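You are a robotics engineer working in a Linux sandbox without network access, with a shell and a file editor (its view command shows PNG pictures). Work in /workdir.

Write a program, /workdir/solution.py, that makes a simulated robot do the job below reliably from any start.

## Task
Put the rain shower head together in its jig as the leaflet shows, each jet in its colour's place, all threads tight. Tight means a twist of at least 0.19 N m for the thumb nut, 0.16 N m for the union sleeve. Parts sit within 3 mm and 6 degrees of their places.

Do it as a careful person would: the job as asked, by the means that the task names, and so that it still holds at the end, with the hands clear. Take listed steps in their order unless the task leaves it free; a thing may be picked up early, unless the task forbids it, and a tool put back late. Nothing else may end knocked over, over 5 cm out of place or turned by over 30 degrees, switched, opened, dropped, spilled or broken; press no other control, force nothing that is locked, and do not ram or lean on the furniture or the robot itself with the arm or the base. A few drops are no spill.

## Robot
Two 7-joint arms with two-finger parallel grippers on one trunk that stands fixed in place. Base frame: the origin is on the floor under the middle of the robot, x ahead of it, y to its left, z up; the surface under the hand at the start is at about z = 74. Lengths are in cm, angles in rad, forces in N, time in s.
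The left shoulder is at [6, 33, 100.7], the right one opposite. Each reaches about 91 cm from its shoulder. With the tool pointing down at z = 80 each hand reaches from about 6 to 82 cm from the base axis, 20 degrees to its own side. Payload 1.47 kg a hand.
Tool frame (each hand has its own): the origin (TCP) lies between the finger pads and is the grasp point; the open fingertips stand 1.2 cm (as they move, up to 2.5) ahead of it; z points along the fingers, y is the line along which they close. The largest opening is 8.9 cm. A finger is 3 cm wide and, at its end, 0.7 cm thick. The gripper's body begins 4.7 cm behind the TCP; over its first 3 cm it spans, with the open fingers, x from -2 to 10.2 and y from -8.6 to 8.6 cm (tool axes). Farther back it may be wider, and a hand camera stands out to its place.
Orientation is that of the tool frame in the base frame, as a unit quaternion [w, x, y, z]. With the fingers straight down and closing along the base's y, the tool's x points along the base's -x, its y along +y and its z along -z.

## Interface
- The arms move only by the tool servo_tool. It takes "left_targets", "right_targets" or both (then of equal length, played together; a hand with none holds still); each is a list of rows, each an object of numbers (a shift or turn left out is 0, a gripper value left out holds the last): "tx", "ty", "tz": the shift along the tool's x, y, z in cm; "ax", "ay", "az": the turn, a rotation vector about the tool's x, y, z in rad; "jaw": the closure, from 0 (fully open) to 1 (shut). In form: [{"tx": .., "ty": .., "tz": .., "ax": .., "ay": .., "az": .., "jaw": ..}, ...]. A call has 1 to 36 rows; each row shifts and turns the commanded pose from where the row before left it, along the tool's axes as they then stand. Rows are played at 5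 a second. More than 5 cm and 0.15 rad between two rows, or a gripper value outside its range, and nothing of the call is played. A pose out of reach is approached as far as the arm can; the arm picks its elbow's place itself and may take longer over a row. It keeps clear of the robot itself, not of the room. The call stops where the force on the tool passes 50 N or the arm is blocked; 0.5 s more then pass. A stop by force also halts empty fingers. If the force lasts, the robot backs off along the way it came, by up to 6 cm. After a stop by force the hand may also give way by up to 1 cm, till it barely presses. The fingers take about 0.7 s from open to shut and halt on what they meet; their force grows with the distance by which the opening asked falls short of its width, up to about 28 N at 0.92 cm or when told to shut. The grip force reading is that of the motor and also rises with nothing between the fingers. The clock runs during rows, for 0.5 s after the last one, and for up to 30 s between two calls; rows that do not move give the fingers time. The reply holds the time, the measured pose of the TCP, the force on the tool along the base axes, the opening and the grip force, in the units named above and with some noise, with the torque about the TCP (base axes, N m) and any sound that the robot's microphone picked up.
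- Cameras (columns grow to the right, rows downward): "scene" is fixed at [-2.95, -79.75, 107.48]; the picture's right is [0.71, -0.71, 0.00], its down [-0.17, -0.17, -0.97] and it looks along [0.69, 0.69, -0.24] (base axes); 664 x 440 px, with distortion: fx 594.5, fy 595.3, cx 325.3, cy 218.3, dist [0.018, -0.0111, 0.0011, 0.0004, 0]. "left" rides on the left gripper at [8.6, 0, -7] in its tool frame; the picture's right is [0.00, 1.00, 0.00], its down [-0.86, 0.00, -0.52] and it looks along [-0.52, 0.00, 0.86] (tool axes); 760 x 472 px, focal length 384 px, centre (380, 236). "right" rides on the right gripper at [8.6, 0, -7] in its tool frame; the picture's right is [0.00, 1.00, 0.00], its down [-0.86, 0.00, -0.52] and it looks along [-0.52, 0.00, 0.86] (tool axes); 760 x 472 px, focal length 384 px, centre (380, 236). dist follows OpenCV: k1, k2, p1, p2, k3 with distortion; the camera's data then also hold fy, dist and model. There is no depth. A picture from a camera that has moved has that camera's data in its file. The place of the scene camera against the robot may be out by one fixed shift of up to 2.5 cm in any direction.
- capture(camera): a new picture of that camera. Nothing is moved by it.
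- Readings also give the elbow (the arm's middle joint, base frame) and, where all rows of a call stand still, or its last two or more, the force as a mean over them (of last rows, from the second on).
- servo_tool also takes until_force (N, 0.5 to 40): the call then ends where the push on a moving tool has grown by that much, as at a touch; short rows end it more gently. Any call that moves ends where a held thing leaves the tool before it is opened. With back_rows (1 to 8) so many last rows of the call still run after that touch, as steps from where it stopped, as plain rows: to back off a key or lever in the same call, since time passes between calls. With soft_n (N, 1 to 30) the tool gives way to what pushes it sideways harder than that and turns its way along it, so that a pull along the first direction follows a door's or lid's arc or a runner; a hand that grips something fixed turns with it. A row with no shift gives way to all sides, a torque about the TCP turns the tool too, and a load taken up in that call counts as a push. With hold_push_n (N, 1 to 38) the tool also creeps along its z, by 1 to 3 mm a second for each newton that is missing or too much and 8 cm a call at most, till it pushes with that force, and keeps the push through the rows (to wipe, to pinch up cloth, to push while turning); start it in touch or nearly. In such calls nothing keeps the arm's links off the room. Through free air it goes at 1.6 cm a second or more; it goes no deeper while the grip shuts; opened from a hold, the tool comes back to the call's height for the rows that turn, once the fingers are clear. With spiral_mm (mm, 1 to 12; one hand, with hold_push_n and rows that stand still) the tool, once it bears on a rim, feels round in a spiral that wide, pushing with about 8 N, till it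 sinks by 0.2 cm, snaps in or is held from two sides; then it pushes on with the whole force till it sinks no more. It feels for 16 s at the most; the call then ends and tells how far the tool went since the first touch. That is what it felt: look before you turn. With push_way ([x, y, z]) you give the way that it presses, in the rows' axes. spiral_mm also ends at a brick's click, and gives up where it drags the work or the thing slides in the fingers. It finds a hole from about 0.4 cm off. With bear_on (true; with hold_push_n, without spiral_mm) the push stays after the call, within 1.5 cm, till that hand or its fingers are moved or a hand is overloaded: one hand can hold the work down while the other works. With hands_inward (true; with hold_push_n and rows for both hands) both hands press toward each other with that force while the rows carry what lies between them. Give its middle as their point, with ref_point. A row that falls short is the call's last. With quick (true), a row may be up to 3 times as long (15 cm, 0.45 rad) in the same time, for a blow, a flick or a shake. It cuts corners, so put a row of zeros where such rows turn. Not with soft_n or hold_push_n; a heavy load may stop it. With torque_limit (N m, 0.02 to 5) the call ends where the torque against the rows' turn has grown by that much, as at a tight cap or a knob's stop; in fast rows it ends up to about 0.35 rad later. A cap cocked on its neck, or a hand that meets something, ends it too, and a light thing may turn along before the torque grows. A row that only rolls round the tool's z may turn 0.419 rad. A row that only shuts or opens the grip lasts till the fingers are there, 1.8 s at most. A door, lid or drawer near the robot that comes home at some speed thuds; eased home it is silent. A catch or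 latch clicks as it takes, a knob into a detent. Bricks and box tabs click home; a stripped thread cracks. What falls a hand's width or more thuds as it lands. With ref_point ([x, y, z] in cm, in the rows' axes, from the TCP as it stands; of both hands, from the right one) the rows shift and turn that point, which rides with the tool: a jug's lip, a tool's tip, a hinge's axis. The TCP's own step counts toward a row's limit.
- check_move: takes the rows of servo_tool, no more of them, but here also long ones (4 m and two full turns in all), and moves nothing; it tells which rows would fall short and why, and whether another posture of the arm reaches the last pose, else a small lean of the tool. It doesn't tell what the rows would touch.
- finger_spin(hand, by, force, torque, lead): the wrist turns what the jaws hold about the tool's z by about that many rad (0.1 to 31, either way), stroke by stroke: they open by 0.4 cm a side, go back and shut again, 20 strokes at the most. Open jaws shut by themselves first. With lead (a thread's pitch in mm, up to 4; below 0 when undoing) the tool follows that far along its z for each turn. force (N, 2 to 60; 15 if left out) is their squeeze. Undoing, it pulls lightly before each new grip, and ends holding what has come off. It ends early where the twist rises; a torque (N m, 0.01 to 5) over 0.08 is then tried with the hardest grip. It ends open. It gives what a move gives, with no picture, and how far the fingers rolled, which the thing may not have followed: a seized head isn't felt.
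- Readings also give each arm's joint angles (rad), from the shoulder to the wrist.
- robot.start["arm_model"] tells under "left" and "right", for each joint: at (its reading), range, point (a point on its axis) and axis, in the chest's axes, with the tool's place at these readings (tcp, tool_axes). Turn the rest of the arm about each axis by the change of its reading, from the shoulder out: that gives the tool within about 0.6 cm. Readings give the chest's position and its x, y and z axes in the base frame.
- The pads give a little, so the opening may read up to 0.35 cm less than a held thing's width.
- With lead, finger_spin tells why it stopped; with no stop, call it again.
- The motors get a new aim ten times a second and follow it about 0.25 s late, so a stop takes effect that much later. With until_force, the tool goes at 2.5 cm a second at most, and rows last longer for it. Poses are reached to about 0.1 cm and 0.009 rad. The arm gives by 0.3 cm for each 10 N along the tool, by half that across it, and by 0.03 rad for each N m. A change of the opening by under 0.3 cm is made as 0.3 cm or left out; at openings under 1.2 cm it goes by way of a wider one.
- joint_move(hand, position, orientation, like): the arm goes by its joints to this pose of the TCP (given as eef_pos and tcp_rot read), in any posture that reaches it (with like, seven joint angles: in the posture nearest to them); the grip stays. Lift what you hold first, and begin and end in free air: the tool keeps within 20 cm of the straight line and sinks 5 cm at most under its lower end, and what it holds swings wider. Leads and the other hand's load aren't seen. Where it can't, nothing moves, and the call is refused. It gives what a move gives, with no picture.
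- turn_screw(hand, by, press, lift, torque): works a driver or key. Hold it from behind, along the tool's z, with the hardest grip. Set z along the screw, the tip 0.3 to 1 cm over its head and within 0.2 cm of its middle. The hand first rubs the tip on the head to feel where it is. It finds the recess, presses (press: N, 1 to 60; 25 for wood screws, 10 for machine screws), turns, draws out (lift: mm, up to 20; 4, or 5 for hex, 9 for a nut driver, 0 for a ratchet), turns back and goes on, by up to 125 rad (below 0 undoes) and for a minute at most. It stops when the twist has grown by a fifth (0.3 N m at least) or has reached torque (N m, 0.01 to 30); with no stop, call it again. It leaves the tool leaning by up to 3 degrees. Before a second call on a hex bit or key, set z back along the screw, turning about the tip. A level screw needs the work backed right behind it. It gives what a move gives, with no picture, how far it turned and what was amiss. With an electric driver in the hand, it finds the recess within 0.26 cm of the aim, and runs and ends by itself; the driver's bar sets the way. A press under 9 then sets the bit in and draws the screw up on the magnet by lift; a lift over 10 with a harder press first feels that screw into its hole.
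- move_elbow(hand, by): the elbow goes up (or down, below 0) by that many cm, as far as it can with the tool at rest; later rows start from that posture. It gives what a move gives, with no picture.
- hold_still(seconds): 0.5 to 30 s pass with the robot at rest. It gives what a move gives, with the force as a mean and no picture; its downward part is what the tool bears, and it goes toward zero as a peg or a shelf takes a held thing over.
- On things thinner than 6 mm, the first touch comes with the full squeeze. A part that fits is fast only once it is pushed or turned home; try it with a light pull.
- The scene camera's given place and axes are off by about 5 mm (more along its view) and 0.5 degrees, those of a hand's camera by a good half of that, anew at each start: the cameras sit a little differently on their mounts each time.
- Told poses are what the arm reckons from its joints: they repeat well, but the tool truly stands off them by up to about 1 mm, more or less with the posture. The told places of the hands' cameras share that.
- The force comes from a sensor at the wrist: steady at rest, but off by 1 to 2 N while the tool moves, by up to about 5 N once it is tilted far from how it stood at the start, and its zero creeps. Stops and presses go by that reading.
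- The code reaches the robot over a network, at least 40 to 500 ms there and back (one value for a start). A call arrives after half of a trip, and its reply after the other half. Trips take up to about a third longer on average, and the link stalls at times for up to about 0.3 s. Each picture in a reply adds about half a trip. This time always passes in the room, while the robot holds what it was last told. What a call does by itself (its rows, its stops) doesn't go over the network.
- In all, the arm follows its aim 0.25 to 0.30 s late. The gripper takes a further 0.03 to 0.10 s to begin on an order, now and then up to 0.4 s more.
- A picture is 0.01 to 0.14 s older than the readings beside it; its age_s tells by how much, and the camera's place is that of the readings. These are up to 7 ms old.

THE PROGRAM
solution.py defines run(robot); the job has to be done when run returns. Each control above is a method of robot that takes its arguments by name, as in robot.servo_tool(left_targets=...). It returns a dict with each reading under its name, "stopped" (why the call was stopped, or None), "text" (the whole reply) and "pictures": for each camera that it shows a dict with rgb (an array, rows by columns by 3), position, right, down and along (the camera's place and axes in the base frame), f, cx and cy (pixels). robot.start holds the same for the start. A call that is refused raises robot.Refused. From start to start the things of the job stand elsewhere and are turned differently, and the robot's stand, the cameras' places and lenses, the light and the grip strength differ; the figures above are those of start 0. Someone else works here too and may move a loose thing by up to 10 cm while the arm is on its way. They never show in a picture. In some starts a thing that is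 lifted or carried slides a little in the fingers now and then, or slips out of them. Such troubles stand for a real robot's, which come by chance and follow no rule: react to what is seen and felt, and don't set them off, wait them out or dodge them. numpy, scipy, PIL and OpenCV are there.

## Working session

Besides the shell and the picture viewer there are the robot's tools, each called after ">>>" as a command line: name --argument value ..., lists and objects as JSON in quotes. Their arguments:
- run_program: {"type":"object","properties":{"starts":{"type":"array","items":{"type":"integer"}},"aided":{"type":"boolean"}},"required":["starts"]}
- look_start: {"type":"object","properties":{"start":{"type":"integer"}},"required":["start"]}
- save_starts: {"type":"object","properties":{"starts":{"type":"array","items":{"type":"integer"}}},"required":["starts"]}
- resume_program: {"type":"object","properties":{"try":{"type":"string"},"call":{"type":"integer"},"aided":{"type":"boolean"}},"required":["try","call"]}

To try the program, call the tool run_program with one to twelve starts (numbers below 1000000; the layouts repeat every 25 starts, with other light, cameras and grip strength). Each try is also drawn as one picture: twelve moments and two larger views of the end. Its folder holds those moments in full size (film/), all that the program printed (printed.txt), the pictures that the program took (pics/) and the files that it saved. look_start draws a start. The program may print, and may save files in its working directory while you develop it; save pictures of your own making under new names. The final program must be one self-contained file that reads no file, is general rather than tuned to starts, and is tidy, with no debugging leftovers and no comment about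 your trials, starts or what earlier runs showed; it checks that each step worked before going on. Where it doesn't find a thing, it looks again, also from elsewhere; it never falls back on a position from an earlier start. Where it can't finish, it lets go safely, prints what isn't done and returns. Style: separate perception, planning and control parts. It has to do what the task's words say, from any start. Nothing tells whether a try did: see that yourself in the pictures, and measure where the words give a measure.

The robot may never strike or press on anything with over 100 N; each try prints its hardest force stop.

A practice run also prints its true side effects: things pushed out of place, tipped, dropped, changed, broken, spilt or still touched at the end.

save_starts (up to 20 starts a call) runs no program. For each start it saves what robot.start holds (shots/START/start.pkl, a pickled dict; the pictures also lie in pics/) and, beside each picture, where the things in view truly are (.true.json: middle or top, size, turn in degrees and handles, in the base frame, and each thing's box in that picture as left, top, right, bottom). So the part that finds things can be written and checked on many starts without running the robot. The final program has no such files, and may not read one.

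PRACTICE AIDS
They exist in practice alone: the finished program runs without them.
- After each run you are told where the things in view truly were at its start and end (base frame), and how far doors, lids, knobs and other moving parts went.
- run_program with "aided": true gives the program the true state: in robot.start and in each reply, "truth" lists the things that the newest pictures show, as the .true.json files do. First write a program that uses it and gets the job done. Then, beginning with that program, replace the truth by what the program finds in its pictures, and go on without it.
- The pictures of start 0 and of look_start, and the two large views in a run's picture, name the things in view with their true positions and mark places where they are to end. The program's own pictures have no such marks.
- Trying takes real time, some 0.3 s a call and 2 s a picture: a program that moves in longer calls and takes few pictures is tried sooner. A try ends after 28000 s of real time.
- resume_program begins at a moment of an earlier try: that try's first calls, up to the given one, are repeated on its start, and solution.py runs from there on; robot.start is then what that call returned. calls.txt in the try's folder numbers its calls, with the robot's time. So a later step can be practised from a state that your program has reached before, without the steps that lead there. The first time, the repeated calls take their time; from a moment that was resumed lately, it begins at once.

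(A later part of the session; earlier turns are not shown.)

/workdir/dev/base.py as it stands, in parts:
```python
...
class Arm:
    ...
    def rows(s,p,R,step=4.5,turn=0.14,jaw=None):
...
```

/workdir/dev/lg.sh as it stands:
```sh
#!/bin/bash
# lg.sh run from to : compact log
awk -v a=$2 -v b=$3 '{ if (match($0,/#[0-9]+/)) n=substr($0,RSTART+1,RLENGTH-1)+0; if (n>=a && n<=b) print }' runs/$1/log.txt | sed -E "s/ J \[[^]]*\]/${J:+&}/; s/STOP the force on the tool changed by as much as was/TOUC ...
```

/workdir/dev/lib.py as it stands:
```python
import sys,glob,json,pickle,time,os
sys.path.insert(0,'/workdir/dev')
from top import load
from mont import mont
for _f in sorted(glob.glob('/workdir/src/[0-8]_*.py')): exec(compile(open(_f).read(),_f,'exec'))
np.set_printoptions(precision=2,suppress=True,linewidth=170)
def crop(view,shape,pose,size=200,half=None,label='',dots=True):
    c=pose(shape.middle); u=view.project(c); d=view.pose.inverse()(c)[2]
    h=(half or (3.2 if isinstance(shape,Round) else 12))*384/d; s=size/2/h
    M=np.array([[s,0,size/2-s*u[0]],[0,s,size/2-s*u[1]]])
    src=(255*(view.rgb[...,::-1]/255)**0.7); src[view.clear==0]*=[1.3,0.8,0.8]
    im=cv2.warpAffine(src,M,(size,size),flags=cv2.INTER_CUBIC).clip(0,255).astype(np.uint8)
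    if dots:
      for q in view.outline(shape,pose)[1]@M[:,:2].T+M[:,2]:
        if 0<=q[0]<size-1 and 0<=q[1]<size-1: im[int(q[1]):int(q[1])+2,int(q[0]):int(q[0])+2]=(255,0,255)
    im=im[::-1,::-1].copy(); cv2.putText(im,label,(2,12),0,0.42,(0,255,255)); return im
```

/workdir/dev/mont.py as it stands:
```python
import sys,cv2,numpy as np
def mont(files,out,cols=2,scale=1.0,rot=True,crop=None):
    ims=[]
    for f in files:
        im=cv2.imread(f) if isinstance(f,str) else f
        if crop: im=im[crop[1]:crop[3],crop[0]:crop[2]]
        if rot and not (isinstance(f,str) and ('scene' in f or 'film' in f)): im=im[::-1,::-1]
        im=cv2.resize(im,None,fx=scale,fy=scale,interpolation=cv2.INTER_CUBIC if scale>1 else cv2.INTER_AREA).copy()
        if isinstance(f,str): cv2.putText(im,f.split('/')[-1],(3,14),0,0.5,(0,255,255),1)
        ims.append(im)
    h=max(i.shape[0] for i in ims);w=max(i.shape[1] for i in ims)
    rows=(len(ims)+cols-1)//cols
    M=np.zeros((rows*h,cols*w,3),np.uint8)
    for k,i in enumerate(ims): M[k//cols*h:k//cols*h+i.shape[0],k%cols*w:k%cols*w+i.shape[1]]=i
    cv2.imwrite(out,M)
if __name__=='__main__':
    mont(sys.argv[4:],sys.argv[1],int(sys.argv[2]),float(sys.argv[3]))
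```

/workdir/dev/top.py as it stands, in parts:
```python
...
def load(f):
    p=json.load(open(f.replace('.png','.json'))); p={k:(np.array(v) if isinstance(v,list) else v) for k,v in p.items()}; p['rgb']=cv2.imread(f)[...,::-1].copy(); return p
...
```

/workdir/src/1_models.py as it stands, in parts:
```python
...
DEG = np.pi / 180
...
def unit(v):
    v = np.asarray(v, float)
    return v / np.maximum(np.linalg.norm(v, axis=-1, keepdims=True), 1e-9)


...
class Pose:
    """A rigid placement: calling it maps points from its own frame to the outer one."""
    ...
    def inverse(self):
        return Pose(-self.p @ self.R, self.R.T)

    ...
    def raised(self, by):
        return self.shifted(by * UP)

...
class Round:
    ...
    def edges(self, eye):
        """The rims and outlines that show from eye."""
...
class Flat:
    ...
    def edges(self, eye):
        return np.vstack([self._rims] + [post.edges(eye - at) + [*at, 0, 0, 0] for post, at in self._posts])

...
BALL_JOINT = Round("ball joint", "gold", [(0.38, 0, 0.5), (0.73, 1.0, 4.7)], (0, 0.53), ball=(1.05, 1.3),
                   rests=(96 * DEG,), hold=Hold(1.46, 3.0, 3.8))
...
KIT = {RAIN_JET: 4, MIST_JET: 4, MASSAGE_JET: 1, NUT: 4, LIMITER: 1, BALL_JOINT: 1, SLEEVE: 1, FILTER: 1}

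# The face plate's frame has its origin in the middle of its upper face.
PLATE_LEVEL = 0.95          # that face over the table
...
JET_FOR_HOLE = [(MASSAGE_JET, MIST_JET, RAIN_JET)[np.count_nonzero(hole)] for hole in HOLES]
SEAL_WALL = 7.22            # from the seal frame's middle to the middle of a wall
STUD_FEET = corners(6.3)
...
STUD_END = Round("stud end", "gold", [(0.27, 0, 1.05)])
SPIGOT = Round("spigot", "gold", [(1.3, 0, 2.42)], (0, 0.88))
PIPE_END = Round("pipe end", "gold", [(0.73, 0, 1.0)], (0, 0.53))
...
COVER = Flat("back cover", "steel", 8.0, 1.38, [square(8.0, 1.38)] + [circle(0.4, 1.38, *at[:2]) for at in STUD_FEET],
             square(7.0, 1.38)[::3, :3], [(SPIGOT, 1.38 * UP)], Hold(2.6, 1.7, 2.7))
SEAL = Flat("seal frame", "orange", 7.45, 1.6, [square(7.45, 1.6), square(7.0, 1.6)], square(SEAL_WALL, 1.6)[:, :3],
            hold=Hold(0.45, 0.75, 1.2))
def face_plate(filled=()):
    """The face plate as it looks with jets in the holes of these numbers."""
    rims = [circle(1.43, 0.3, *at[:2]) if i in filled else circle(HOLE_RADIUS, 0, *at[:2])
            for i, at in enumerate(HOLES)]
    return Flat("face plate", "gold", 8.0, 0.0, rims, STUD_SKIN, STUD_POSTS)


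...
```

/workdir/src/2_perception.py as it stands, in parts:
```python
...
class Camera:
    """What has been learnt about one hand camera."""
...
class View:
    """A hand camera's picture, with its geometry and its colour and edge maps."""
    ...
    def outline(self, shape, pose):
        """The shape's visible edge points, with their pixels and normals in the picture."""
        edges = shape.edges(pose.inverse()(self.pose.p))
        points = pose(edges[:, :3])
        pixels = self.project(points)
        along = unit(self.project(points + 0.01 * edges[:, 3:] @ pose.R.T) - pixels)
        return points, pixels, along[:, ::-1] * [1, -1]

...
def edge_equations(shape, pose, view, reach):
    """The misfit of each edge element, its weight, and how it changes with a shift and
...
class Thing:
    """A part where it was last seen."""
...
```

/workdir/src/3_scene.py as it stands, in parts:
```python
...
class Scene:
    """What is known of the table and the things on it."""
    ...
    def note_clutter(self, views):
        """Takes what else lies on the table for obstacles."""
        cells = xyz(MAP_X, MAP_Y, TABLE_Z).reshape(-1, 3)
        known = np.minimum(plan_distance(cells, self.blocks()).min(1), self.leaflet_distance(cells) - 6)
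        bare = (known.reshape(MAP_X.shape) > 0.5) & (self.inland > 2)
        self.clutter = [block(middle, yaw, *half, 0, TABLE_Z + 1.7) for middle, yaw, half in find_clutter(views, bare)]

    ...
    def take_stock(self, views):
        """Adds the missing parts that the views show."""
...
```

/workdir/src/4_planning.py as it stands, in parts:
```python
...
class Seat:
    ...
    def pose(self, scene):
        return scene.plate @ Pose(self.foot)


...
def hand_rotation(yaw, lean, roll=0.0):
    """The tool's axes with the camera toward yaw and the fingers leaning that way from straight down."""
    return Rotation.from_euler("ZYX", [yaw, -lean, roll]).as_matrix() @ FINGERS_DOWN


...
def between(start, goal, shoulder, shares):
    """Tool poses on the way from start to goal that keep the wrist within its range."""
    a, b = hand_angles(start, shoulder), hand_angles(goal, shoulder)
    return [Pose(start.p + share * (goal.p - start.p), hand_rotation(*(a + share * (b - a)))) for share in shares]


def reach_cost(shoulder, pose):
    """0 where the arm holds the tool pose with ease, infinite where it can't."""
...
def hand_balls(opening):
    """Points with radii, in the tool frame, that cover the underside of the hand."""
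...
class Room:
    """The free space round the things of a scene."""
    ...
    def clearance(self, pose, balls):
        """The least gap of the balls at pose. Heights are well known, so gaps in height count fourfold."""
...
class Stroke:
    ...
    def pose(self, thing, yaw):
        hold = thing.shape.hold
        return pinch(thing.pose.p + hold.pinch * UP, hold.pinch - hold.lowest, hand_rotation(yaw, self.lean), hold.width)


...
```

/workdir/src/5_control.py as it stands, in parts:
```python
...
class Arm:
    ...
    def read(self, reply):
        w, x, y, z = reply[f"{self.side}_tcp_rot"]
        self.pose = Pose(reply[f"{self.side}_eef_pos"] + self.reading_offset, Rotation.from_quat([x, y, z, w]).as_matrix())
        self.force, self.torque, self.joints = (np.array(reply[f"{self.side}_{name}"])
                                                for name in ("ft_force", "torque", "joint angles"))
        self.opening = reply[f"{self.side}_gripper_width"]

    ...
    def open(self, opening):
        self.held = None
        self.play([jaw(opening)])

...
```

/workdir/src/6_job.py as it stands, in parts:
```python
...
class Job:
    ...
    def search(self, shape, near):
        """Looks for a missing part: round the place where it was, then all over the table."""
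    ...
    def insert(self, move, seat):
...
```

```bash
cd /workdir && grep -B14 '^turned' runs/015_start100/log.txt | sed -E "s/ J \[[^]]*\]//; s/ +/ /g" | cut -c1-150 | head -64; dev/lg.sh 015_start100 738 868 | grep -v 'travel\| pick [lr]'
```

```text
 #445 882.0 tighten l n14 [72.67 3.04 80.35] [31 20] F [ 0.5 -1.1 -0.5] Tz 0.02 w 3.49 0.1 
 #446 883.1 tighten l n1 [72.92 3.04 80.41] [31 20] F [ 0.5 -0.6 -0.3] Tz 0.0 w 3.49 0.0 
 #447 884.2 tighten l n1 [72.76 3.05 80.36] [31 20] F [ 0.6 -0.3 -0.3] Tz 0.0 w 3.49 0.0 
 #448 885.3 tighten l n1 [72.89 2.95 80.37] [32 20] F [ 0.6 -0.8 -0.4] Tz 0.01 w 3.49 0.0 
 #449 886.5 tighten l n1 [72.77 3.10 80.30] [31 20] F [ 0.8 -1. -0.5] Tz 0.02 w 3.49 0.0 
 #450 887.6 tighten l n1 [72.86 3.07 80.33] [31 20] F [ 0.6 -0.8 -0.5] Tz 0.02 w 3.49 0.1 
 #451 889.3 tighten l n2 [72.87 3.10 80.41] [31 20] F [ 0.5 -0.9 -0.3] Tz 0.04 w 2.41 27.6 
 #452 892.0 tighten l n14 {'torque_limit': 0.12} [72.81 3.38 80.38] [-27 20] F [ 0.1 -0.4 0.1] Tz -0.06 w 2.3 28.0 STOP the torque grew by the amount 
 #453 893.2 tighten l n1 [72.83 3.40 80.38] [-30 20] F [ 0.4 -0.6 -0.2] Tz 0.27 w 2.38 28.2 
 #454 894.3 tighten l n1 [72.84 3.42 80.38] [-33 20] F [ 1.4 -1.1 -0.2] Tz 0.11 w 2.38 27.5 
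 #455 895.5 tighten l n1 [72.86 3.42 80.37] [-36 20] F [ 1.4 -1.8 -0.4] Tz 0.33 w 2.38 28.2 
 #456 896.8 tighten l n1 [72.85 3.42 80.39] [-37 20] F [ 0.6 -0.6 -0.2] Tz -0.04 w 3.49 0.1 
 #457 898.7 tighten l n5 [72.87 3.38 84.43] [-37 20] F [ 0.7 -0.6 -0.6] Tz -0.04 w 3.49 0.0 
 SEE #458 tighten thumb nut [73.11 3.18 76.95] tilt 0.0 yaw 0.2 score 0.67 d [0.00 -0.03 -0.00] 
turned 37.71511910778431
--
 #529 1041.7 tighten l n12 [60.51 3.10 80.02] [112 0] F [ 0.8 -0.7 -0.2] Tz -0.03 w 3.38 0.1 
 #530 1042.9 tighten l n1 [60.48 3.38 79.97] [111 0] F [ 0.6 -0.7 -0.6] Tz -0.04 w 3.38 0.0 
 #531 1044.0 tighten l n1 [60.54 3.30 79.99] [112 0] F [ 0.8 -0.6 -0.4] Tz -0.05 w 3.38 0.0 
 #532 1045.1 tighten l n1 [60.54 3.28 80.01] [111 0] F [ 0.5 -0.7 -0.5] Tz -0.03 w 3.38 0.1 
 #533 1046.8 tighten l n2 [60.50 3.26 80.01] [111 0] F [-0.8 -1. -0.3] Tz -0.05 w 2.48 27.4 
 #534 1050.5 tighten l n12 {'torque_limit': 0.12} [60.51 3.27 79.89] [-169 0] F [ 1.1 0.7 -0.5] Tz -0.04 w 2.48 27.8 
 #535 1051.8 tighten l n1 [60.55 3.21 80.05] [-169 0] F [ 0.6 -0.9 -0.7] Tz -0.06 w 3.49 0.0 
 #536 1055.1 tighten l n12 [60.52 3.26 80.05] [112 0] F [ 0.7 -0.7 -0.6] Tz -0.03 w 3.49 0.0 
 #537 1056.7 tighten l n2 [60.47 3.23 80.05] [111 0] F [-0.9 -1. -0.4] Tz -0.02 w 2.41 28.4 
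 #538 1060.3 tighten l n12 {'torque_limit': 0.12} [60.54 3.32 79.99] [-168 0] F [-0.1 -0.6 -0.6] Tz -0.09 w 2.3 27.8 STOP the torque grew by the amoun
 #539 1061.4 tighten l n1 [60.57 3.33 79.99] [-170 0] F [ 0.6 -1.1 -0.4] Tz 0.34 w 2.38 28.1 
 #540 1062.7 tighten l n1 [60.53 3.28 79.99] [-171 0] F [ 0.6 -0.9 -0.6] Tz -0.04 w 3.49 0.0 
 #541 1064.7 tighten l n5 [60.47 3.30 83.97] [-171 0] F [ 0.5 -0.9 -0.8] Tz -0.03 w 3.49 0.0 
 SEE #542 tighten thumb nut [60.52 3.33 76.95] tilt 0.0 yaw 0.2 score 0.74 d [0.01 0.07 -0.00] TRUE-est [-0.02 0.07 -0.10] tilt 0 yaw -144.0
turned 39.13782949149625
--
 #600 1194.4 tighten r n1 [60.43 -9.28 80.08] [-117 0] F [ 0.1 0.6 -0.7] Tz 0.0 w 3.46 0.1 
 #601 1197.7 tighten r n12 [60.43 -9.21 80.14] [164 0] F [-0.4 0.6 -0.2] Tz 0.01 w 3.46 0.0 
 #602 1198.8 tighten r n1 [60.49 -9.32 79.89] [163 0] F [-0.6 0.2 -0.5] Tz 0.0 w 3.46 0.1 
 #603 1200.0 tighten r n1 [60.41 -9.29 80.01] [163 0] F [ 0.1 -0.2 -1.1] Tz -0.01 w 3.46 0.1 
 #604 1201.6 tighten r n2 [60.40 -9.28 80.09] [163 0] F [0.1 0.9 1.4] Tz -0.01 w 2.45 27.6 
 #605 1205.8 tighten r n12 {'torque_limit': 0.12} [60.45 -9.27 80.01] [-117 0] F [-0.3 0. -1. ] Tz -0.04 w 2.3 27.8 
 #606 1207.2 tighten r n1 [60.45 -9.27 80.01] [-116 0] F [-0.1 0.2 -0.9] Tz -0.01 w 3.46 0.0 
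 #607 1210.7 tighten r n12 [60.45 -9.33 80.08] [163 0] F [ 0. 0.1 -0.6] Tz -0.01 w 3.46 0.0 
 #608 1212.2 tighten r n2 [60.46 -9.27 80.01] [163 0] F [ 0.1 0.6 -0.6] Tz -0.02 w 2.45 27.5 
 #609 1213.8 tighten r n12 {'torque_limit': 0.12} [60.47 -9.31 80.02] [125 0] F [ 0.9 1. -0.8] Tz 0.05 w 2.3 27.9 STOP the torque grew by the amount a
 #610 1214.9 tighten r n1 [60.45 -9.27 80.02] [123 0] F [ 1.1 -0.3 -0.5] Tz 0.42 w 2.38 28.1 
 #611 1216.3 tighten r n1 [60.45 -9.28 80.01] [122 0] F [ 0.1 0.2 -0.7] Tz -0.01 w 3.46 0.1 
 #612 1218.4 tighten r n5 [60.46 -9.29 84.01] [122 0] F [-0.1 0.2 -0.7] Tz -0.01 w 3.46 0.1 
 SEE #613 tighten thumb nut [60.38 -9.17 76.95] tilt 0.0 yaw 0.2 score 0.65 d [-0.09 0.11 -0.00] TRUE-est [0.02 -0.03 -0.10] tilt 0 yaw -77.0
turned 39.840901958346564
--
 #712 1457.3 tighten r n1 [72.91 -9.42 80.21] [-46 12] F [-0.1 0.7 -0.9] Tz -0.01 w 3.46 0.1 
 #713 1461.6 tighten r n17 [72.99 -9.69 80.22] [85 12] F [ 0.7 0.6 -0.8] Tz 0.01 w 3.46 0.1 
 #714 1462.8 tighten r n1 [73.07 -9.50 80.19] [84 12] F [ 0.4 0.9 -0.4] Tz 0.0 w 3.46 0.0 
 #715 1464.4 tighten r n2 [73.07 -9.47 80.23] [84 12] F [ 0.1 0.9 -0.4] Tz 0.0 w 2.3 28.4 
 #716 1469.1 tighten r n17 {'torque_limit': 0.12} [73.07 -9.42 80.18] [-46 12] F [ 0.5 -1.7 -0.2] Tz -0.02 w 2.3 27.8 
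 #717 1470.4 tighten r n1 [73.04 -9.25 80.20] [-46 12] F [ 0.1 0.7 -0.8] Tz -0.02 w 3.46 0.0 
 #718 1474.8 tighten r n17 [73.09 -9.46 80.26] [84 12] F [ 0. 0.7 -0.4] Tz 0.0 w 3.46 0.0 
 #719 1475.8 tighten r n1 [73.10 -9.51 80.30] [84 12] F [ 0.6 0.5 -0.3] Tz 0.02 w 3.46 0.0 
 #720 1477.6 tighten r n2 [73.08 -9.54 80.26] [84 12] F [ 0.1 0.7 -0.1] Tz 0.04 w 2.3 27.8 
 #721 1481.9 tighten r n17 {'torque_limit': 0.12} [72.92 -9.35 80.20] [-37 12] F [ 0. 0.1 -0.3] Tz 0.01 w 2.3 27.9 STOP the torque grew by the amount 
 #722 1483.0 tighten r n1 [72.97 -9.38 80.21] [-40 12] F [-2.2 1.1 2.5] Tz 0.45 w 2.38 27.7 
 #723 1484.4 tighten r n1 [72.97 -9.38 80.20] [-40 12] F [ 0. 0.7 -0.4] Tz -0.01 w 3.49 0.0 
 #724 1486.3 tighten r n5 [73.03 -9.42 84.23] [-40 12] F [-0.5 0.6 -1.3] Tz -0.01 w 3.49 0.1 
 SEE #725 tighten thumb nut [73.19 -9.52 76.94] tilt 0.0 yaw 0.2 score 0.72 d [0.08 -0.16 -0.00] TRUE-est [-12.79 0.22 -0.09] tilt 0 yaw -77.0
turned 38.47963505641041
--
 #738 1511.1 insert r n1 [66.87 -3.08 83.34] [60 10] F [0. 0.6 -0.5] Tz -0.01 w 2.48 27.9 
 #739 1512.2 insert r n1 [66.89 -2.94 83.29] [60 10] F [0.1 0.7 -0.5] Tz -0.01 w 2.48 27.9 
 #740 1513.4 insert r n1 [66.92 -2.99 83.45] [60 10] F [0. 0.5 -0.6] Tz -0.01 w 2.48 27.3 
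 #741 1516.0 insert r n12 {uf=3} [66.91 -3.04 82.73] [60 10] F [0.1 0. -0.2] Tz 0.0 w 2.48 27.9 TOUCH 
 #743 1519.1 insert r n1 [65.53 -5.23 85.38] [60 10] F [0.2 1.1 -0.9] Tz -0.01 w 2.48 27.6 
 SEE #744 insert/locate spigot [66.91 -2.88 76.93] score 0.82 d [0.10 0.22 0.00] 
 #745 1522.1 insert r n7 [66.86 -3.05 83.66] [60 10] F [0.1 0.4 -0.4] Tz 0.0 w 2.48 28.0 
 #746 1523.2 insert r n1 [66.87 -2.91 83.35] [60 10] F [0.1 0.7 -0.4] Tz -0.01 w 2.48 28.3 
 #747 1524.3 insert r n1 [66.89 -2.98 83.38] [60 10] F [0.2 0.6 -0.2] Tz 0.0 w 2.48 27.9 
 #748 1526.6 insert r n11 {uf=3} [66.94 -3.03 82.82] [60 10] F [0.3 0.6 -0.4] Tz 0.01 w 2.48 27.5 TOUCH 
 #749 1530.2 insert r n6 {push=8, spiral_mm=3} [66.78 -3.13 82.10] [60 10] F [-0.5 0.6 1.] Tz 0.0 w 2.48 28.0 STOP it sank and bears again, or is held from two sid 
 #750 1533.0 insert r n10 {push=26, soft_n=2} [66.85 -3.07 81.82] [60 11] F [-2.6 0.3 26.3] Tz -0.05 w 2.48 27.7 
 #751 1535.6 insert r n8 {push=1.5, soft_n=1.5} [66.61 -3.11 81.81] [60 11] F [0.9 1.7 2.5] Tz -0.01 w 2.48 27.5 
PULL
 #752 1536.7 insert r n1 [66.59 -3.12 81.81] [60 11] F [0.4 0.9 0.5] Tz 0.0 w 2.48 28.2 
 #753 1537.8 insert r n1 [66.58 -3.13 81.92] [60 11] F [-0.1 0.7 -0.3] Tz -0.01 w 2.48 27.9 
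 #754 1539.0 insert r n1 [66.54 -3.13 82.05] [60 11] F [0.2 0.6 -0.4] Tz -0.01 w 2.48 28.0 
 #755 1540.8 insert r n4 {uf=3} [66.63 -3.17 81.85] [60 11] F [0. 0.4 -0.4] Tz 0.0 w 2.48 28.3 
 #756 1542.9 insert/press_home r n6 {push=12, soft_n=2} [66.65 -3.13 81.77] [60 11] F [-2.3 -0.3 8.9] Tz 0.0 w 2.48 27.7 
 #757 1545.1 insert/press_home r n6 {push=1.5, soft_n=1.5} [66.57 -3.19 81.79] [60 11] F [1.4 0.3 2.4] Tz -0.01 w 2.48 27.9 
 #758 1546.4 insert/release r n1 [66.56 -3.17 81.62] [60 11] F [0.2 0.5 -0.7] Tz 0.0 w 3.35 0.0 
 #759 1548.3 insert/release r n5 [66.54 -3.22 85.63] [60 11] F [0.4 0.5 -1.] Tz 0.01 w 3.35 0.1 
 SEE #760 insert/release flow limiter [66.72 -2.96 78.65] score 0.88 d [-0.19 -0.08 -0.00] TRUE-est [-0.12 -0.04 -0.05] tilt 0 yaw -53.0
flow limiter: fitted
 SEE #763 pick ball joint [79.44 -22.93 74.01] score 0.85 d [0.08 -0.03 0.00] TRUE-est [-0.14 0.03 -0.06] tilt 0 yaw -105.0
 SEE #767 pick ball joint [79.45 -22.85 74.01] tilt 0.8 yaw -0.1 score 0.63 d [0.03 0.01 0.00] TRUE-est [-0.18 0.04 0.04] tilt 1 yaw -105.0
 #769 1565.9 insert r n1 [64.18 -4.58 88.59] [30 20] F [0.2 0.7 -0.8] Tz -0.03 w 1.55 28.2 
 SEE #770 insert/locate flow limiter [66.72 -3.04 78.65] score 0.89 d [-0.08 0.06 -0.00] TRUE-est [-0.12 0.04 -0.05] tilt 0 yaw -53.0
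 #771 1568.9 insert r n7 [66.51 -3.28 86.66] [30 20] F [0. 0.5 -0.9] Tz 0.0 w 1.55 27.8 
 #772 1570.0 insert r n1 [66.41 -3.17 86.44] [30 20] F [-0.1 0.4 -0.8] Tz 0.0 w 1.55 27.8 
 #773 1571.1 insert r n1 [66.55 -3.19 86.38] [30 21] F [-0.1 0.3 -0.8] Tz -0.01 w 1.55 28.3 
 #774 1572.3 insert r n1 [66.49 -3.34 86.40] [30 20] F [0.1 0.8 -1.2] Tz -0.03 w 1.55 28.0 
 #775 1573.5 insert r n1 [66.43 -3.13 86.39] [30 20] F [0.3 0.4 -1.2] Tz -0.01 w 1.55 27.8 
 #776 1574.7 insert r n1 [66.54 -3.32 86.38] [30 21] F [-0.1 0.8 -0.8] Tz -0.03 w 1.55 28.3 
 #777 1577.5 insert r n10 {uf=3} [66.51 -3.27 85.50] [30 21] F [-0.1 0.5 0.1] Tz -0.02 w 1.55 27.7 TOUCH 
 #778 1580.5 insert r n10 {push=26, soft_n=2} [66.68 -3.22 85.11] [30 22] F [-3.5 0.2 25.5] Tz 0.0 w 1.55 27.6 
 #779 1583.0 insert r n8 {push=1.5, soft_n=1.5} [66.44 -3.20 85.13] [30 21] F [0.5 0.6 2.] Tz -0.02 w 1.55 27.8 
PULL
 #780 1584.1 insert r n1 [66.44 -3.20 85.13] [30 21] F [0.6 0.6 0.5] Tz -0.02 w 1.55 27.5 
 #781 1585.2 insert r n1 [66.39 -3.21 85.24] [30 21] F [1. 0.7 -0.9] Tz -0.01 w 1.55 28.0 
 #782 1586.3 insert r n1 [66.40 -3.21 85.37] [30 21] F [0. 0.4 -1.] Tz -0.02 w 1.55 28.5 
 #783 1588.0 insert r n4 {uf=3} [66.42 -3.22 85.17] [30 21] F [0.3 0.5 -1.2] Tz -0.02 w 1.55 28.4 
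 #784 1590.1 insert/press_home r n6 {push=8, soft_n=2} [66.44 -3.21 85.12] [30 21] F [-0.8 0.5 7.1] Tz -0.01 w 1.55 27.5 
 #785 1592.2 insert/press_home r n6 {push=1.5, soft_n=1.5} [66.40 -3.19 85.12] [30 21] F [1.5 -0.4 1.9] Tz -0.02 w 1.55 27.6 
 #786 1593.6 insert/release r n1 [66.41 -3.18 85.00] [30 21] F [0.5 0.3 -0.4] Tz 0.0 w 2.38 0.1 
 #787 1595.6 insert/release r n5 [66.33 -3.23 89.09] [30 21] F [0.5 0.6 -0.9] Tz 0.0 w 2.38 0.0 
 SEE #788 insert/release ball joint [66.67 -3.07 79.75] score 0.83 d [-0.05 -0.04 0.00] TRUE-est [-0.17 0.07 -0.10] tilt 0 yaw -90.0
ball joint: fitted
 SEE #791 pick union sleeve [85.29 -34.03 74.01] score 0.69 d [0.00 -0.02 0.00] 
 SEE #795 pick union sleeve [85.27 -33.98 74.01] score 0.74 d [0.00 0.02 0.00] 
 #797 1614.8 insert r n1 [62.35 -5.58 91.21] [30 36] F [-0.2 0.7 -1.1] Tz -0.05 w 3.49 27.9 
 SEE #798 insert/locate pipe end [66.57 -3.01 83.45] score 0.65 d [-0.24 0.09 -0.00] 
 #799 1618.0 insert r n8 [66.03 -3.40 89.37] [30 36] F [0.3 0.8 -1.1] Tz -0.03 w 3.49 27.8 
 #800 1619.1 insert r n1 [65.93 -3.35 89.15] [30 36] F [0.1 0.4 -1.4] Tz -0.03 w 3.49 28.3 
 #801 1620.2 insert r n1 [66.01 -3.39 89.14] [30 36] F [0.1 0.7 -1.2] Tz -0.03 w 3.49 28.0 
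 #802 1621.3 insert r n1 [66.01 -3.39 89.15] [30 36] F [0.1 0.7 -1.] Tz -0.04 w 3.49 27.9 
 #803 1622.4 insert r n1 [65.88 -3.42 89.14] [30 36] F [0.2 0.9 -1.3] Tz -0.05 w 3.49 28.3 
 #804 1623.5 insert r n1 [65.96 -3.33 89.14] [30 36] F [0.1 0.1 -0.5] Tz 0.0 w 3.49 28.0 
 #805 1631.6 insert r n36 {uf=3} [65.91 -3.37 83.77] [30 36] F [-0.2 0.3 -1.4] Tz -0.02 w 3.49 27.7 
 #806 1633.3 insert r n8 {uf=3} [66.06 -3.39 83.32] [30 37] F [3.9 1.2 -4.3] Tz -0.01 w 3.49 27.7 TOUCH 
 #807 1635.5 insert/press_home r n6 {push=4, soft_n=2} [65.99 -3.39 83.28] [30 37] F [0.7 1.1 2.8] Tz -0.03 w 3.49 27.5 
 #808 1636.8 insert/release r n1 [65.94 -3.40 83.04] [30 37] F [0.3 0.6 -0.6] Tz -0.03 w 4.39 0.0 
 #809 1638.8 insert/release r n5 [65.90 -3.37 87.06] [30 37] F [0.2 0.9 -0.5] Tz -0.06 w 4.39 0.0 
 SEE #810 insert/release union sleeve [66.63 -2.99 78.85] score 0.72 d [0.06 0.02 -0.00] 
 #812 1648.3 tighten r n10 {uf=5} [66.62 -3.01 82.43] [166 0] F [0.3 0.7 -0.5] Tz 0.0 w 4.39 0.0 
 #813 1650.0 tighten r n2 [66.63 -3.02 82.48] [166 0] F [0.2 0.7 -0.4] Tz 0.0 w 3.46 27.7 
 #814 1651.5 tighten r n3 {push=3} [66.64 -3.01 82.46] [166 0] F [-1.1 0.2 4.1] Tz -0.01 w 3.46 28.3 
 #815 1655.2 tighten r n12 {tl=0.12} [66.64 -3.06 82.34] [-114 0] F [0.1 0.5 1.7] Tz 0.03 w 3.38 28.2 
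 #816 1656.8 tighten r n1 [66.65 -3.07 82.21] [-114 0] F [-0.1 0.5 -0.7] Tz 0.0 w 4.43 0.0 
 #817 1660.2 tighten r n12 [66.63 -3.07 82.14] [167 0] F [0.3 0.6 -1.] Tz 0.0 w 4.43 0.1 
 #818 1661.3 tighten r n1 [66.71 -3.01 82.47] [166 0] F [0.2 1.2 -0.9] Tz 0.0 w 4.43 0.0 
 #819 1662.4 tighten r n1 [66.60 -2.89 82.50] [166 0] F [0.2 1.1 -0.8] Tz 0.0 w 4.43 0.1 
 #820 1663.5 tighten r n1 [66.52 -2.98 82.49] [166 0] F [0.1 0.6 -0.5] Tz 0.0 w 4.43 0.0 
 #821 1664.6 tighten r n1 [66.67 -3.07 82.39] [166 0] F [0. 0.7 -0.8] Tz 0.01 w 4.43 0.1 
 #822 1665.8 tighten r n1 [66.73 -2.98 82.49] [166 0] F [0. 0.9 -0.6] Tz -0.01 w 4.43 0.1 
 #823 1667.4 tighten r n2 [66.63 -2.98 82.53] [166 0] F [-0.3 -0.7 -0.6] Tz -0.02 w 3.46 27.6 
 #824 1669.0 tighten r n3 {push=3} [66.62 -2.95 82.53] [166 0] F [-2.3 -0.8 4.6] Tz -0.01 w 3.46 27.6 
 #825 1672.4 tighten r n12 {tl=0.12} [66.63 -2.96 82.40] [-114 0] F [-1. -0.5 2.1] Tz 0.03 w 3.46 28.1 
 #826 1673.7 tighten r n1 [66.62 -2.96 82.28] [-114 0] F [0.4 0.7 -0.5] Tz -0.01 w 4.36 0.1 
 #827 1677.2 tighten r n12 [66.66 -2.95 82.24] [166 0] F [0.4 0.6 -0.4] Tz 0.0 w 4.36 0.0 
 #828 1678.4 tighten r n1 [66.64 -2.97 82.44] [166 0] F [0.3 1.3 -0.6] Tz 0.0 w 4.36 0.0 
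 #829 1680.2 tighten r n2 [66.62 -2.95 82.49] [166 0] F [1.1 2.4 -1.] Tz 0.0 w 3.49 28.0 
 #830 1684.6 tighten r n12 {tl=0.12} [66.65 -3.02 82.38] [-114 0] F [0.7 0.8 -5.3] Tz -0.04 w 3.49 27.8 
 #831 1687.5 tighten r n1 [66.65 -3.02 82.27] [-114 0] F [0.2 0.8 -0.4] Tz 0.0 w 4.39 0.0 
 #832 1691.0 tighten r n12 [66.62 -2.95 82.55] [166 0] F [0.4 0.8 -1.] Tz 0.0 w 4.39 0.1 
 #833 1692.9 tighten r n2 [66.60 -2.98 82.53] [166 0] F [-0.1 0.2 -0.3] Tz -0.02 w 3.46 27.9 
 #834 1696.7 tighten r n12 {tl=0.12} [66.72 -3.05 82.46] [-78 0] F [2.7 1.1 0.] Tz -0.22 w 3.35 27.5 STOP the torque grew by the amount asked; the command 
 #835 1697.8 tighten r n1 [66.71 -3.05 82.46] [-81 0] F [3.2 -0.4 -0.6] Tz 0.28 w 3.35 27.9 
 #836 1699.1 tighten r n1 [66.63 -2.98 82.49] [-81 0] F [-0.2 0.8 -0.5] Tz 0.0 w 4.39 0.1 
 #837 1701.0 tighten r n5 [66.65 -3.01 86.45] [-81 0] F [-0.2 0.8 -0.6] Tz -0.01 w 4.39 0.1 
 SEE #838 tighten union sleeve [66.71 -2.91 78.35] score 0.51 d [0.07 0.08 0.01] 
turned 18.984540163216593
union sleeve: fitted
 SEE #841 pick inlet filter [57.32 -54.42 74.01] score 0.93 d [0.04 -0.10 -0.00] TRUE-est [-0.12 0.12 -0.01] tilt 0 yaw -144.0
 SEE #845 pick inlet filter [57.40 -54.33 74.01] score 0.51 d [0.05 0.04 -0.00] TRUE-est [-0.20 0.03 -0.01] tilt 1 yaw -144.0
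 #847 1722.2 insert r n1 [64.72 -4.24 90.69] [30 10] F [-0.2 0.8 -0.5] Tz -0.02 w 1.76 27.8 
 SEE #848 insert/locate pipe end [66.65 -2.94 83.45] score 0.77 d [-0.16 0.16 0.00] 
 #849 1725.0 insert r n6 [66.59 -3.09 88.83] [30 10] F [-0.5 0.7 -0.9] Tz -0.03 w 1.76 28.6 
 #850 1726.2 insert r n1 [66.49 -3.02 88.66] [30 10] F [0.3 0.5 -0.9] Tz -0.01 w 1.76 28.3 
 #851 1727.3 insert r n1 [66.61 -3.10 88.47] [30 10] F [0.1 0.6 -0.8] Tz -0.02 w 1.76 28.0 
 #852 1728.5 insert r n1 [66.45 -3.06 88.56] [30 10] F [0.2 0.9 -1.1] Tz -0.02 w 1.76 28.4 
 #853 1729.6 insert r n1 [66.45 -3.05 88.56] [30 10] F [0.3 0.9 -1.] Tz -0.01 w 1.76 28.4 
 #854 1730.7 insert r n1 [66.60 -3.02 88.57] [30 11] F [0.3 0.8 -1.] Tz -0.01 w 1.76 27.7 
 #855 1734.3 insert r n13 {uf=3} [66.61 -3.07 87.09] [30 10] F [-0.5 0.3 -0.2] Tz -0.01 w 1.76 27.4 TOUCH 
 #856 1737.2 insert r n10 {push=26, soft_n=2} [66.93 -3.03 86.82] [30 11] F [-1.9 1.1 25.1] Tz -0.02 w 1.76 27.8 
 #857 1739.7 insert r n8 {push=1.5, soft_n=1.5} [66.62 -3.04 86.86] [30 10] F [0.4 0.4 2.] Tz -0.02 w 1.76 27.3 
PULL
 #858 1740.8 insert r n1 [66.48 -3.08 86.88] [30 10] F [0.4 0.9 0.5] Tz -0.02 w 1.76 27.8 
 #859 1741.9 insert r n1 [66.48 -3.10 86.93] [30 10] F [0. 0.8 -0.7] Tz -0.02 w 1.76 28.4 
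 #860 1743.0 insert r n1 [66.49 -3.09 87.11] [30 10] F [0. 0.5 -1.] Tz -0.02 w 1.76 27.6 
 #861 1744.7 insert r n4 {uf=3} [66.68 -3.05 86.84] [30 10] F [0. 0.8 -0.6] Tz -0.02 w 1.76 28.1 
 #862 1746.8 insert/press_home r n6 {push=12, soft_n=2} [66.84 -3.00 86.81] [30 11] F [0.2 1.1 12.2] Tz -0.02 w 1.76 28.1 
 #863 1748.9 insert/press_home r n6 {push=1.5, soft_n=1.5} [66.72 -3.00 86.84] [30 10] F [0. 0.4 1.6] Tz -0.01 w 1.76 28.1 
 #864 1750.3 insert/release r n1 [66.68 -3.03 86.60] [30 10] F [0.2 0.5 -0.6] Tz -0.01 w 2.81 0.1 
 #865 1752.3 insert/release r n5 [66.70 -3.05 90.66] [30 10] F [-0.1 0.7 -0.8] Tz -0.01 w 2.81 0.1 
 SEE #866 insert/release inlet filter [66.80 -2.95 83.45] score 0.73 d [0.15 -0.02 -0.00] TRUE-est [-0.20 0.05 -0.15] tilt 0 yaw -82.0
inlet filter: fitted
 #867 1757.4 r n18 [39.89 -46.84 101.19] [-20 25] F [-0.6 0.9 -0.8] Tz -0.03 w 2.81 0.1 
 #868 1758.8 l n2 [39.98 46.99 100.97] [20 25] F [1. -1.1 -0.8] Tz 0.06 w 3.49 0.0 
real 2494.582615375519 cpu 27.15664303
```

```bash
cd /workdir && cat > dev/crops.py <<'E'
import sys,pickle,re,cv2,numpy as np
sys.path.insert(0,'/workdir/dev')
from mont import mont
# crops.py "regex on 'tag name'" run[:from-to] ...
ims=[]
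for a in sys.argv[2:]:
    run,_,rg=a.partition(':'); lo,hi=map(int,rg.split('-')) if rg else (0,1e9)
    for call,tag,name,jpg in pickle.load(open(f'/workdir/runs/{run}/dev.pkl','rb'))['crops']:
        if lo<=call<=hi and re.search(sys.argv[1],tag+' '+name): ims.append(cv2.imdecode(jpg,1))
print(len(ims)); mont(ims[:48],'/tmp/c.png',min(8,len(ims)),1.0,False)
E
python3 dev/crops.py '^(pick|insert/check_hold)' 015_start100:130-900; grep -n -B8 -A6 'slipped' runs/015_start102/log.txt | cut -c1-220; grep -h 'check_hold' runs/015*/log.txt | cut -c1-200; ls runs/015_start100 runs/015_start100/pics | head -20; tail -3 runs/015_start100/calls.txt | cut -c1-300
```

```text
33
565-  #546 1091.0 tighten l n2  [77.59 8.03 80.49] [31 28] F [ 0.7 -1.8  0.2] Tz -0.12 w 2.31 28.4 J [ 3.1 -1.6 -2.   1.5]   
566-  #547 1092.5 tighten l n13 {'torque_limit': 0.12} [77.63 8.10 80.53] [27 28] F [-1.2 -1.   0.4] Tz -0.01 w 2.37 28.1 J [ 3.  -1.6 -2.   1.4] STOP the torque grew by the amount asked; the command  
567-  #548 1093.8 tighten l n1  [77.60 8.11 80.55] [24 28] F [-0.2 -0.6  0.2] Tz 0.27 w 2.37 27.8 J [ 3.  -1.6 -2.   1.4]   
568-  #549 1095.0 tighten l n1  [77.51 8.13 80.58] [21 28] F [-1.   0.2  0.4] Tz 0.2 w 2.37 27.9 J [ 3.  -1.6 -2.   1.3]   
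569-  #550 1096.3 tighten l n1  [77.37 8.13 80.97] [16 28] F [-10.6   3.1  13. ] Tz 0.01 w 1.72 25.7 J [ 2.9 -1.6 -2.   1.3]   
570-  #551 1097.7 tighten l n1  [77.42 8.00 81.14] [13 29] F [-4.1  1.   8. ] Tz -0.02 w 0.0 22.2 J [ 2.9 -1.6 -2.   1.2]   
571-  #552 1098.9 tighten l n1  [77.43 8.01 81.14] [10 29] F [-3.9  0.5  7.7] Tz 0.03 w 0.0 22.0 J [ 2.9 -1.6 -2.   1.2]   
572-  #553 1100.8 tighten l n1  [77.46 8.08 81.15] [ 6 28] F [-0.1  0.3  0.7] Tz 0.0 w 0.0 21.4 J [ 2.8 -1.6 -2.   1.1] STOP the held thing left the tool; the commanded pose  
573:thumb nut: a part slipped out of the left hand
574-  #554 1103.5 tighten/travel l n8  [77.59 7.92 84.41] [30 28] F [ 0.1  0.2 -0.2] Tz 0.01 w 3.41 0.1 J [ 3.1 -1.6 -2.   1.4]   
575-  #555 1106.2 tighten l n10 {'until_force': 5} [77.55 8.21 81.37] [31 28] F [ 0.2  0.3 -0.1] Tz 0.01 w 3.41 0.1 J [ 3.1 -1.5 -2.1  1.4]   ['left hand out of reach, approached as far as the arm can: row 8 (row 8: join
576-  #556 1107.6 tighten l n1  [77.47 8.05 80.66] [31 28] F [-0.1  0.2 -0.1] Tz 0.0 w 3.41 0.1 J [ 3.1 -1.5 -2.1  1.4]   ['left hand out of reach, approached as far as the arm can: row 1 (row 1: joint 1 at its end (1 is
577-  #557 1108.8 tighten l n1  [77.61 8.12 80.54] [31 28] F [0.1 0.4 0. ] Tz 0.0 w 3.41 0.1 J [ 3.1 -1.5 -2.1  1.4]   
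578-  #558 1110.1 tighten l n1  [77.48 8.09 80.56] [31 28] F [0.1 0.4 0. ] Tz -0.01 w 3.41 0.1 J [ 3.1 -1.5 -2.1  1.4]   
579-  #559 1111.4 tighten l n1  [77.50 8.06 80.47] [31 28] F [0.1 0.3 0. ] Tz 0.0 w 3.41 0.1 J [ 3.1 -1.5 -2.1  1.4]   
 SEE #296 insert/check_hold back cover [66.79 -2.94 80.43] tilt 1.6 yaw -0.0 score 0.78 d [-0.06 0.02 -0.01] TRUE-est [-0.11 0.04 1.28] tilt 1 yaw 90.0
 SEE #321 insert/check_hold thumb nut [70.11 5.04 80.12] tilt 3.2 yaw 15.2 score 0.50 d [-0.16 0.09 -0.20] 
 SEE #735 insert/check_hold flow limiter [65.63 -5.27 81.46] tilt 1.2 yaw 75.2 score 0.13 d [-0.06 -0.15 -0.17] TRUE-est [-0.02 0.16 0.14] tilt 0 yaw -54.0
 SEE #298 insert/check_hold thumb nut [74.90 9.12 80.28] tilt 3.9 yaw 15.2 score 0.61 d [-0.08 0.07 -0.26] TRUE-est [0.05 -0.03 0.27] tilt 1 yaw -100.0
runs/015_start100:
calls.txt
dev.pkl
film
film.png
log.txt
pics
printed.txt
solution.py

runs/015_start100/pics:
000_left.json
000_left.png
000_right.json
000_right.png
000_scene.json
000_scene.png
006_right.json
006_right.png
009_right.json
866 1752.7 s capture
867 1757.4 s servo_tool
868 1758.8 s servo_tool
```

View /tmp/c.png

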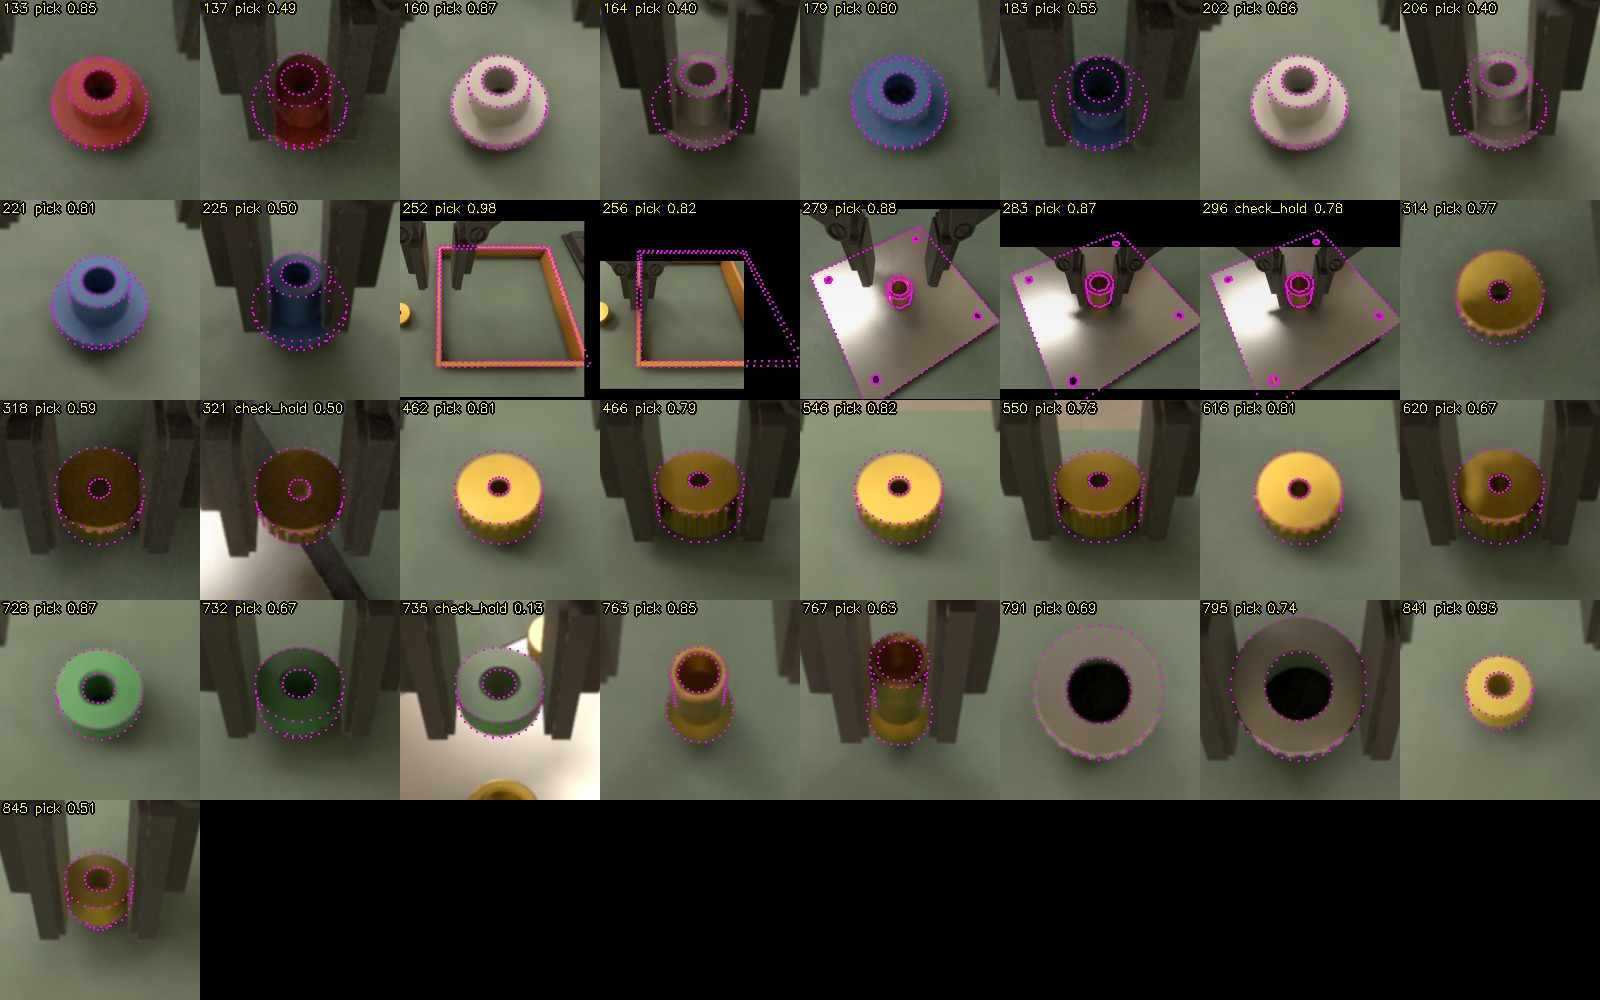

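```bash
cd /workdir && grep -h HEARD runs/015*/log.txt | cut -c1-200 | head; cat >> dev/lib.py <<'E'
SHAPES={s.name:s for s in (*KIT,SEAL,COVER,STUD_END,SPIGOT,PIPE_END,face_plate())}
class Run:
    def __init__(s,name):
        s.d='/workdir/runs/'+name; s.D=pickle.load(open(s.d+'/dev.pkl','rb')); s.cams={}
        for k,(m,o) in s.D['cams'].items(): c=s.cams[k]=Camera(); c.mount,c.offset=m,o
        s.files=sorted((f for f in glob.glob(s.d+'/pics/*.png') if not os.path.basename(f).startswith('000')),key=lambda f:int(os.path.basename(f).split('_')[0]))
        s.tags=[t for t,_ in s.D['views'] if t[0]]; s.truth={t[0]:T for t,T in s.D['views']}
    def view(s,call):
        i=[t[0] for t in s.tags].index(call); _,side,op=s.tags[i]; assert side in s.files[i]
        v=View(load(s.files[i]),s.cams[side],op); v.tag=s.tags[i]; return v
    def scene(s,k=0,stock=False):
        call,tags,pp,pR,lp,lR,cl,(lo,bu)=s.D['stocks'][k]
        V0=[s.view(t[0]) for t in s.D['stocks'][0][1] if t[0]]
        sc=Scene(V0,Pose(pp,pR),Pose(lp,lR)); sc.clutter=cl
        sc.loose,sc.built=([Thing(SHAPES[n],Pose(p,R)) for n,p,R in l] for l in (lo,bu))
        V=[s.view(t[0]) for t in tags if t[0]] if k else V0
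        if stock: sc.take_stock(V); k or sc.note_clutter(V)
        return sc,V
E
cat > /tmp/t4.py <<'E'
exec(open('/workdir/dev/lib.py').read())
for n in ('015_start103','015_start101'):
    r=Run(n); sc,V=r.scene(0,True); print(sc.plate.p,sc.leaflet.p,sc.leaflet.yaw/DEG,np.array(sc.clutter))
    sh=np.array([6,-33,100.7]); rest=Pose([40,-47,101],hand_rotation(-20*DEG,25*DEG)); st=Pose([66.06,-2.2,81.84],hand_rotation(-30*DEG,0))
    room=Room(sc); b=hand_balls(2.67)
    for p in between(st.raised(101-81.84),rest,sh,np.linspace(0,1,8)): print(p.p,reach_cost(sh,p),room.clearance(p,b))
E
python3 /tmp/t4.py
```

```text
[61.97  1.85 74.95] [82.8  3.2 74. ] 9.999999999999998 [[ 67.51 -42.66   1.37   3.16   9.13   0.    75.7 ]]
[ 66.06  -2.2  101.  ] inf 20.44702723837718
[ 62.34  -8.6  101.  ] 0.12855534932871723 25.195301390344895
[ 58.61 -15.   101.  ] 0.10077039105444525 29.96940716783975
[ 54.89 -21.4  101.  ] 0.07257081791601619 34.76766429765869
[ 51.17 -27.8  101.  ] 0.04527485671995056 39.58816008469632
[ 47.45 -34.2  101.  ] 0.021373816371483886 44.42875915842442
[ 43.72 -40.6  101.  ] 0.004792183301703788 49.287115140378695
[ 40. -47. 101.] 0.0002694431802885439 54.06673485552895Traceback (most recent call last):
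  File "/tmp/t4.py", line 3, in <module>
    r=Run(n); sc,V=r.scene(0,True); print(sc.plate.p,sc.leaflet.p,sc.leaflet.yaw/DEG,np.array(sc.clutter))
                   ~~~~~~~^^^^^^^^
  File "<string>", line 28, in scene
IndexError: list index out of range
```

```bash
cd /workdir && cat > /tmp/t5.py <<'E'
exec(open('/workdir/dev/lib.py').read())
import collections
data=collections.defaultdict(list)
for n in sys.argv[1:]:
    r=Run(n)
    for call,who,name,p0,R0,p,R,tags,a in r.D['fits']:
        if name in('face plate','back cover','seal frame') or 'check' in who or (who=='pick' and len(a)>1): continue
        s=SHAPES[name]; v=r.view(tags[0][0]); pose=Pose(p,R)
        m,w,J,_=edge_equations(s,pose,v,3); pts=pose.inverse()(v.outline(s,pose)[0])
        e=s.edges(pose.inverse()(v.pose.p))
        data['jet' if 'jet' in name else name].append((m,w,J[:,:3]@R,pts,abs(e[:,5])>0.9))
for name,L in data.items():
    keys={}; rows=[]
    for i,(m,w,J,pts,vert) in enumerate(L):
        for k in range(len(m)):
            r=round(float(np.hypot(*pts[k,:2])),2); z=round(float(pts[k,2]),2)
            ball=name=='ball joint' and abs(np.linalg.norm(pts[k]-[0,0,BALL_JOINT.ball[1]])-BALL_JOINT.ball[0])<0.003
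            d={('x',i):J[k,0],('y',i):J[k,1]}
            if ball: d[('R','ball')]=J[k]@unit(pts[k]-[0,0,1.3]); d[('Z','ball')]=J[k,2]
            else:
                d[('R',r)]=J[k,:2]@unit(pts[k,:2])
                if not vert[k]: d[('Z',z)]=J[k,2]
            rows.append((d,m[k],w[k])); [keys.setdefault(q,len(keys)) for q in d]
    A=np.zeros((len(rows),len(keys))); b=np.array([r[1] for r in rows]); W=np.array([r[2] for r in rows])
    for j,(d,_,_) in enumerate(rows):
        for q,val in d.items(): A[j,keys[q]]=val
    top=max(q[1] for q in keys if q[0]=='Z' and q[1]!='ball')
    P=np.diag([1e6 if q==('Z',top) else 10 for q in keys]); x=np.zeros(len(keys))
    for _ in range(10):
        w=W/(1+((b-A@x)/0.7)**2); H=(A.T*w)@A+P; x=np.linalg.solve(H,A.T@(w*b))
    sd=np.sqrt(np.diag(np.linalg.inv(H)))
    print(name,len(L),' '.join(f'{q[0]}{q[1]}:{x[i]:+.3f}({sd[i]:.3f})' for q,i in keys.items() if q[0] in 'RZ'))
E
python3 /tmp/t5.py 015_start100 015_start102 015_start103; python3 dev/crops.py 'release|locate [sp]|tighten' 015_start100:240-900
```

```text
jet 51 R0.5:-0.027(0.001) Z2.05:-0.000(0.001) R1.43:+0.022(0.001) Z0.55:+0.140(0.010) Z0.85:+0.004(0.006) R0.88:-0.004(0.002) R1.12:+0.167(0.092) Z-0.0:+0.311(0.188)
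thumb nut 15 R0.3:+0.010(0.003) Z1.5:-0.000(0.001) R1.27:-0.037(0.002) Z0.3:+0.148(0.017)
stud end 6 R0.27:+0.019(0.004) Z0.0:+0.223(0.033) Z1.05:-0.000(0.001)
flow limiter 3 R0.47:+0.006(0.007) Z1.6:-0.000(0.001) R1.25:-0.006(0.005) Z0.7:+0.082(0.046)
spigot 2 R0.88:+0.017(0.007) Z2.42:-0.000(0.001) R1.3:+0.013(0.005) Z0.0:+0.081(0.073)
ball joint 2 R0.53:+0.055(0.008) Z4.7:-0.000(0.001) R0.73:+0.020(0.006) Rball:+0.015(0.009) Zball:+0.140(0.061)
union sleeve 3 R0.87:-0.005(0.009) Z3.5:+0.000(0.001) R0.88:+0.011(0.008) R1.75:+0.011(0.005) Z0.0:-0.112(0.046)
pipe end 2 R0.53:+0.029(0.010) Z1.0:-0.000(0.001) R0.73:-0.036(0.008) Z0.0:+0.070(0.178)
inlet filter 2 R0.4:-0.030(0.007) Z2.0:-0.000(0.001) R0.95:-0.029(0.006) Z1.0:+0.102(0.039) R0.47:+0.020(0.110) Z0.0:+0.104(0.267)
25
```

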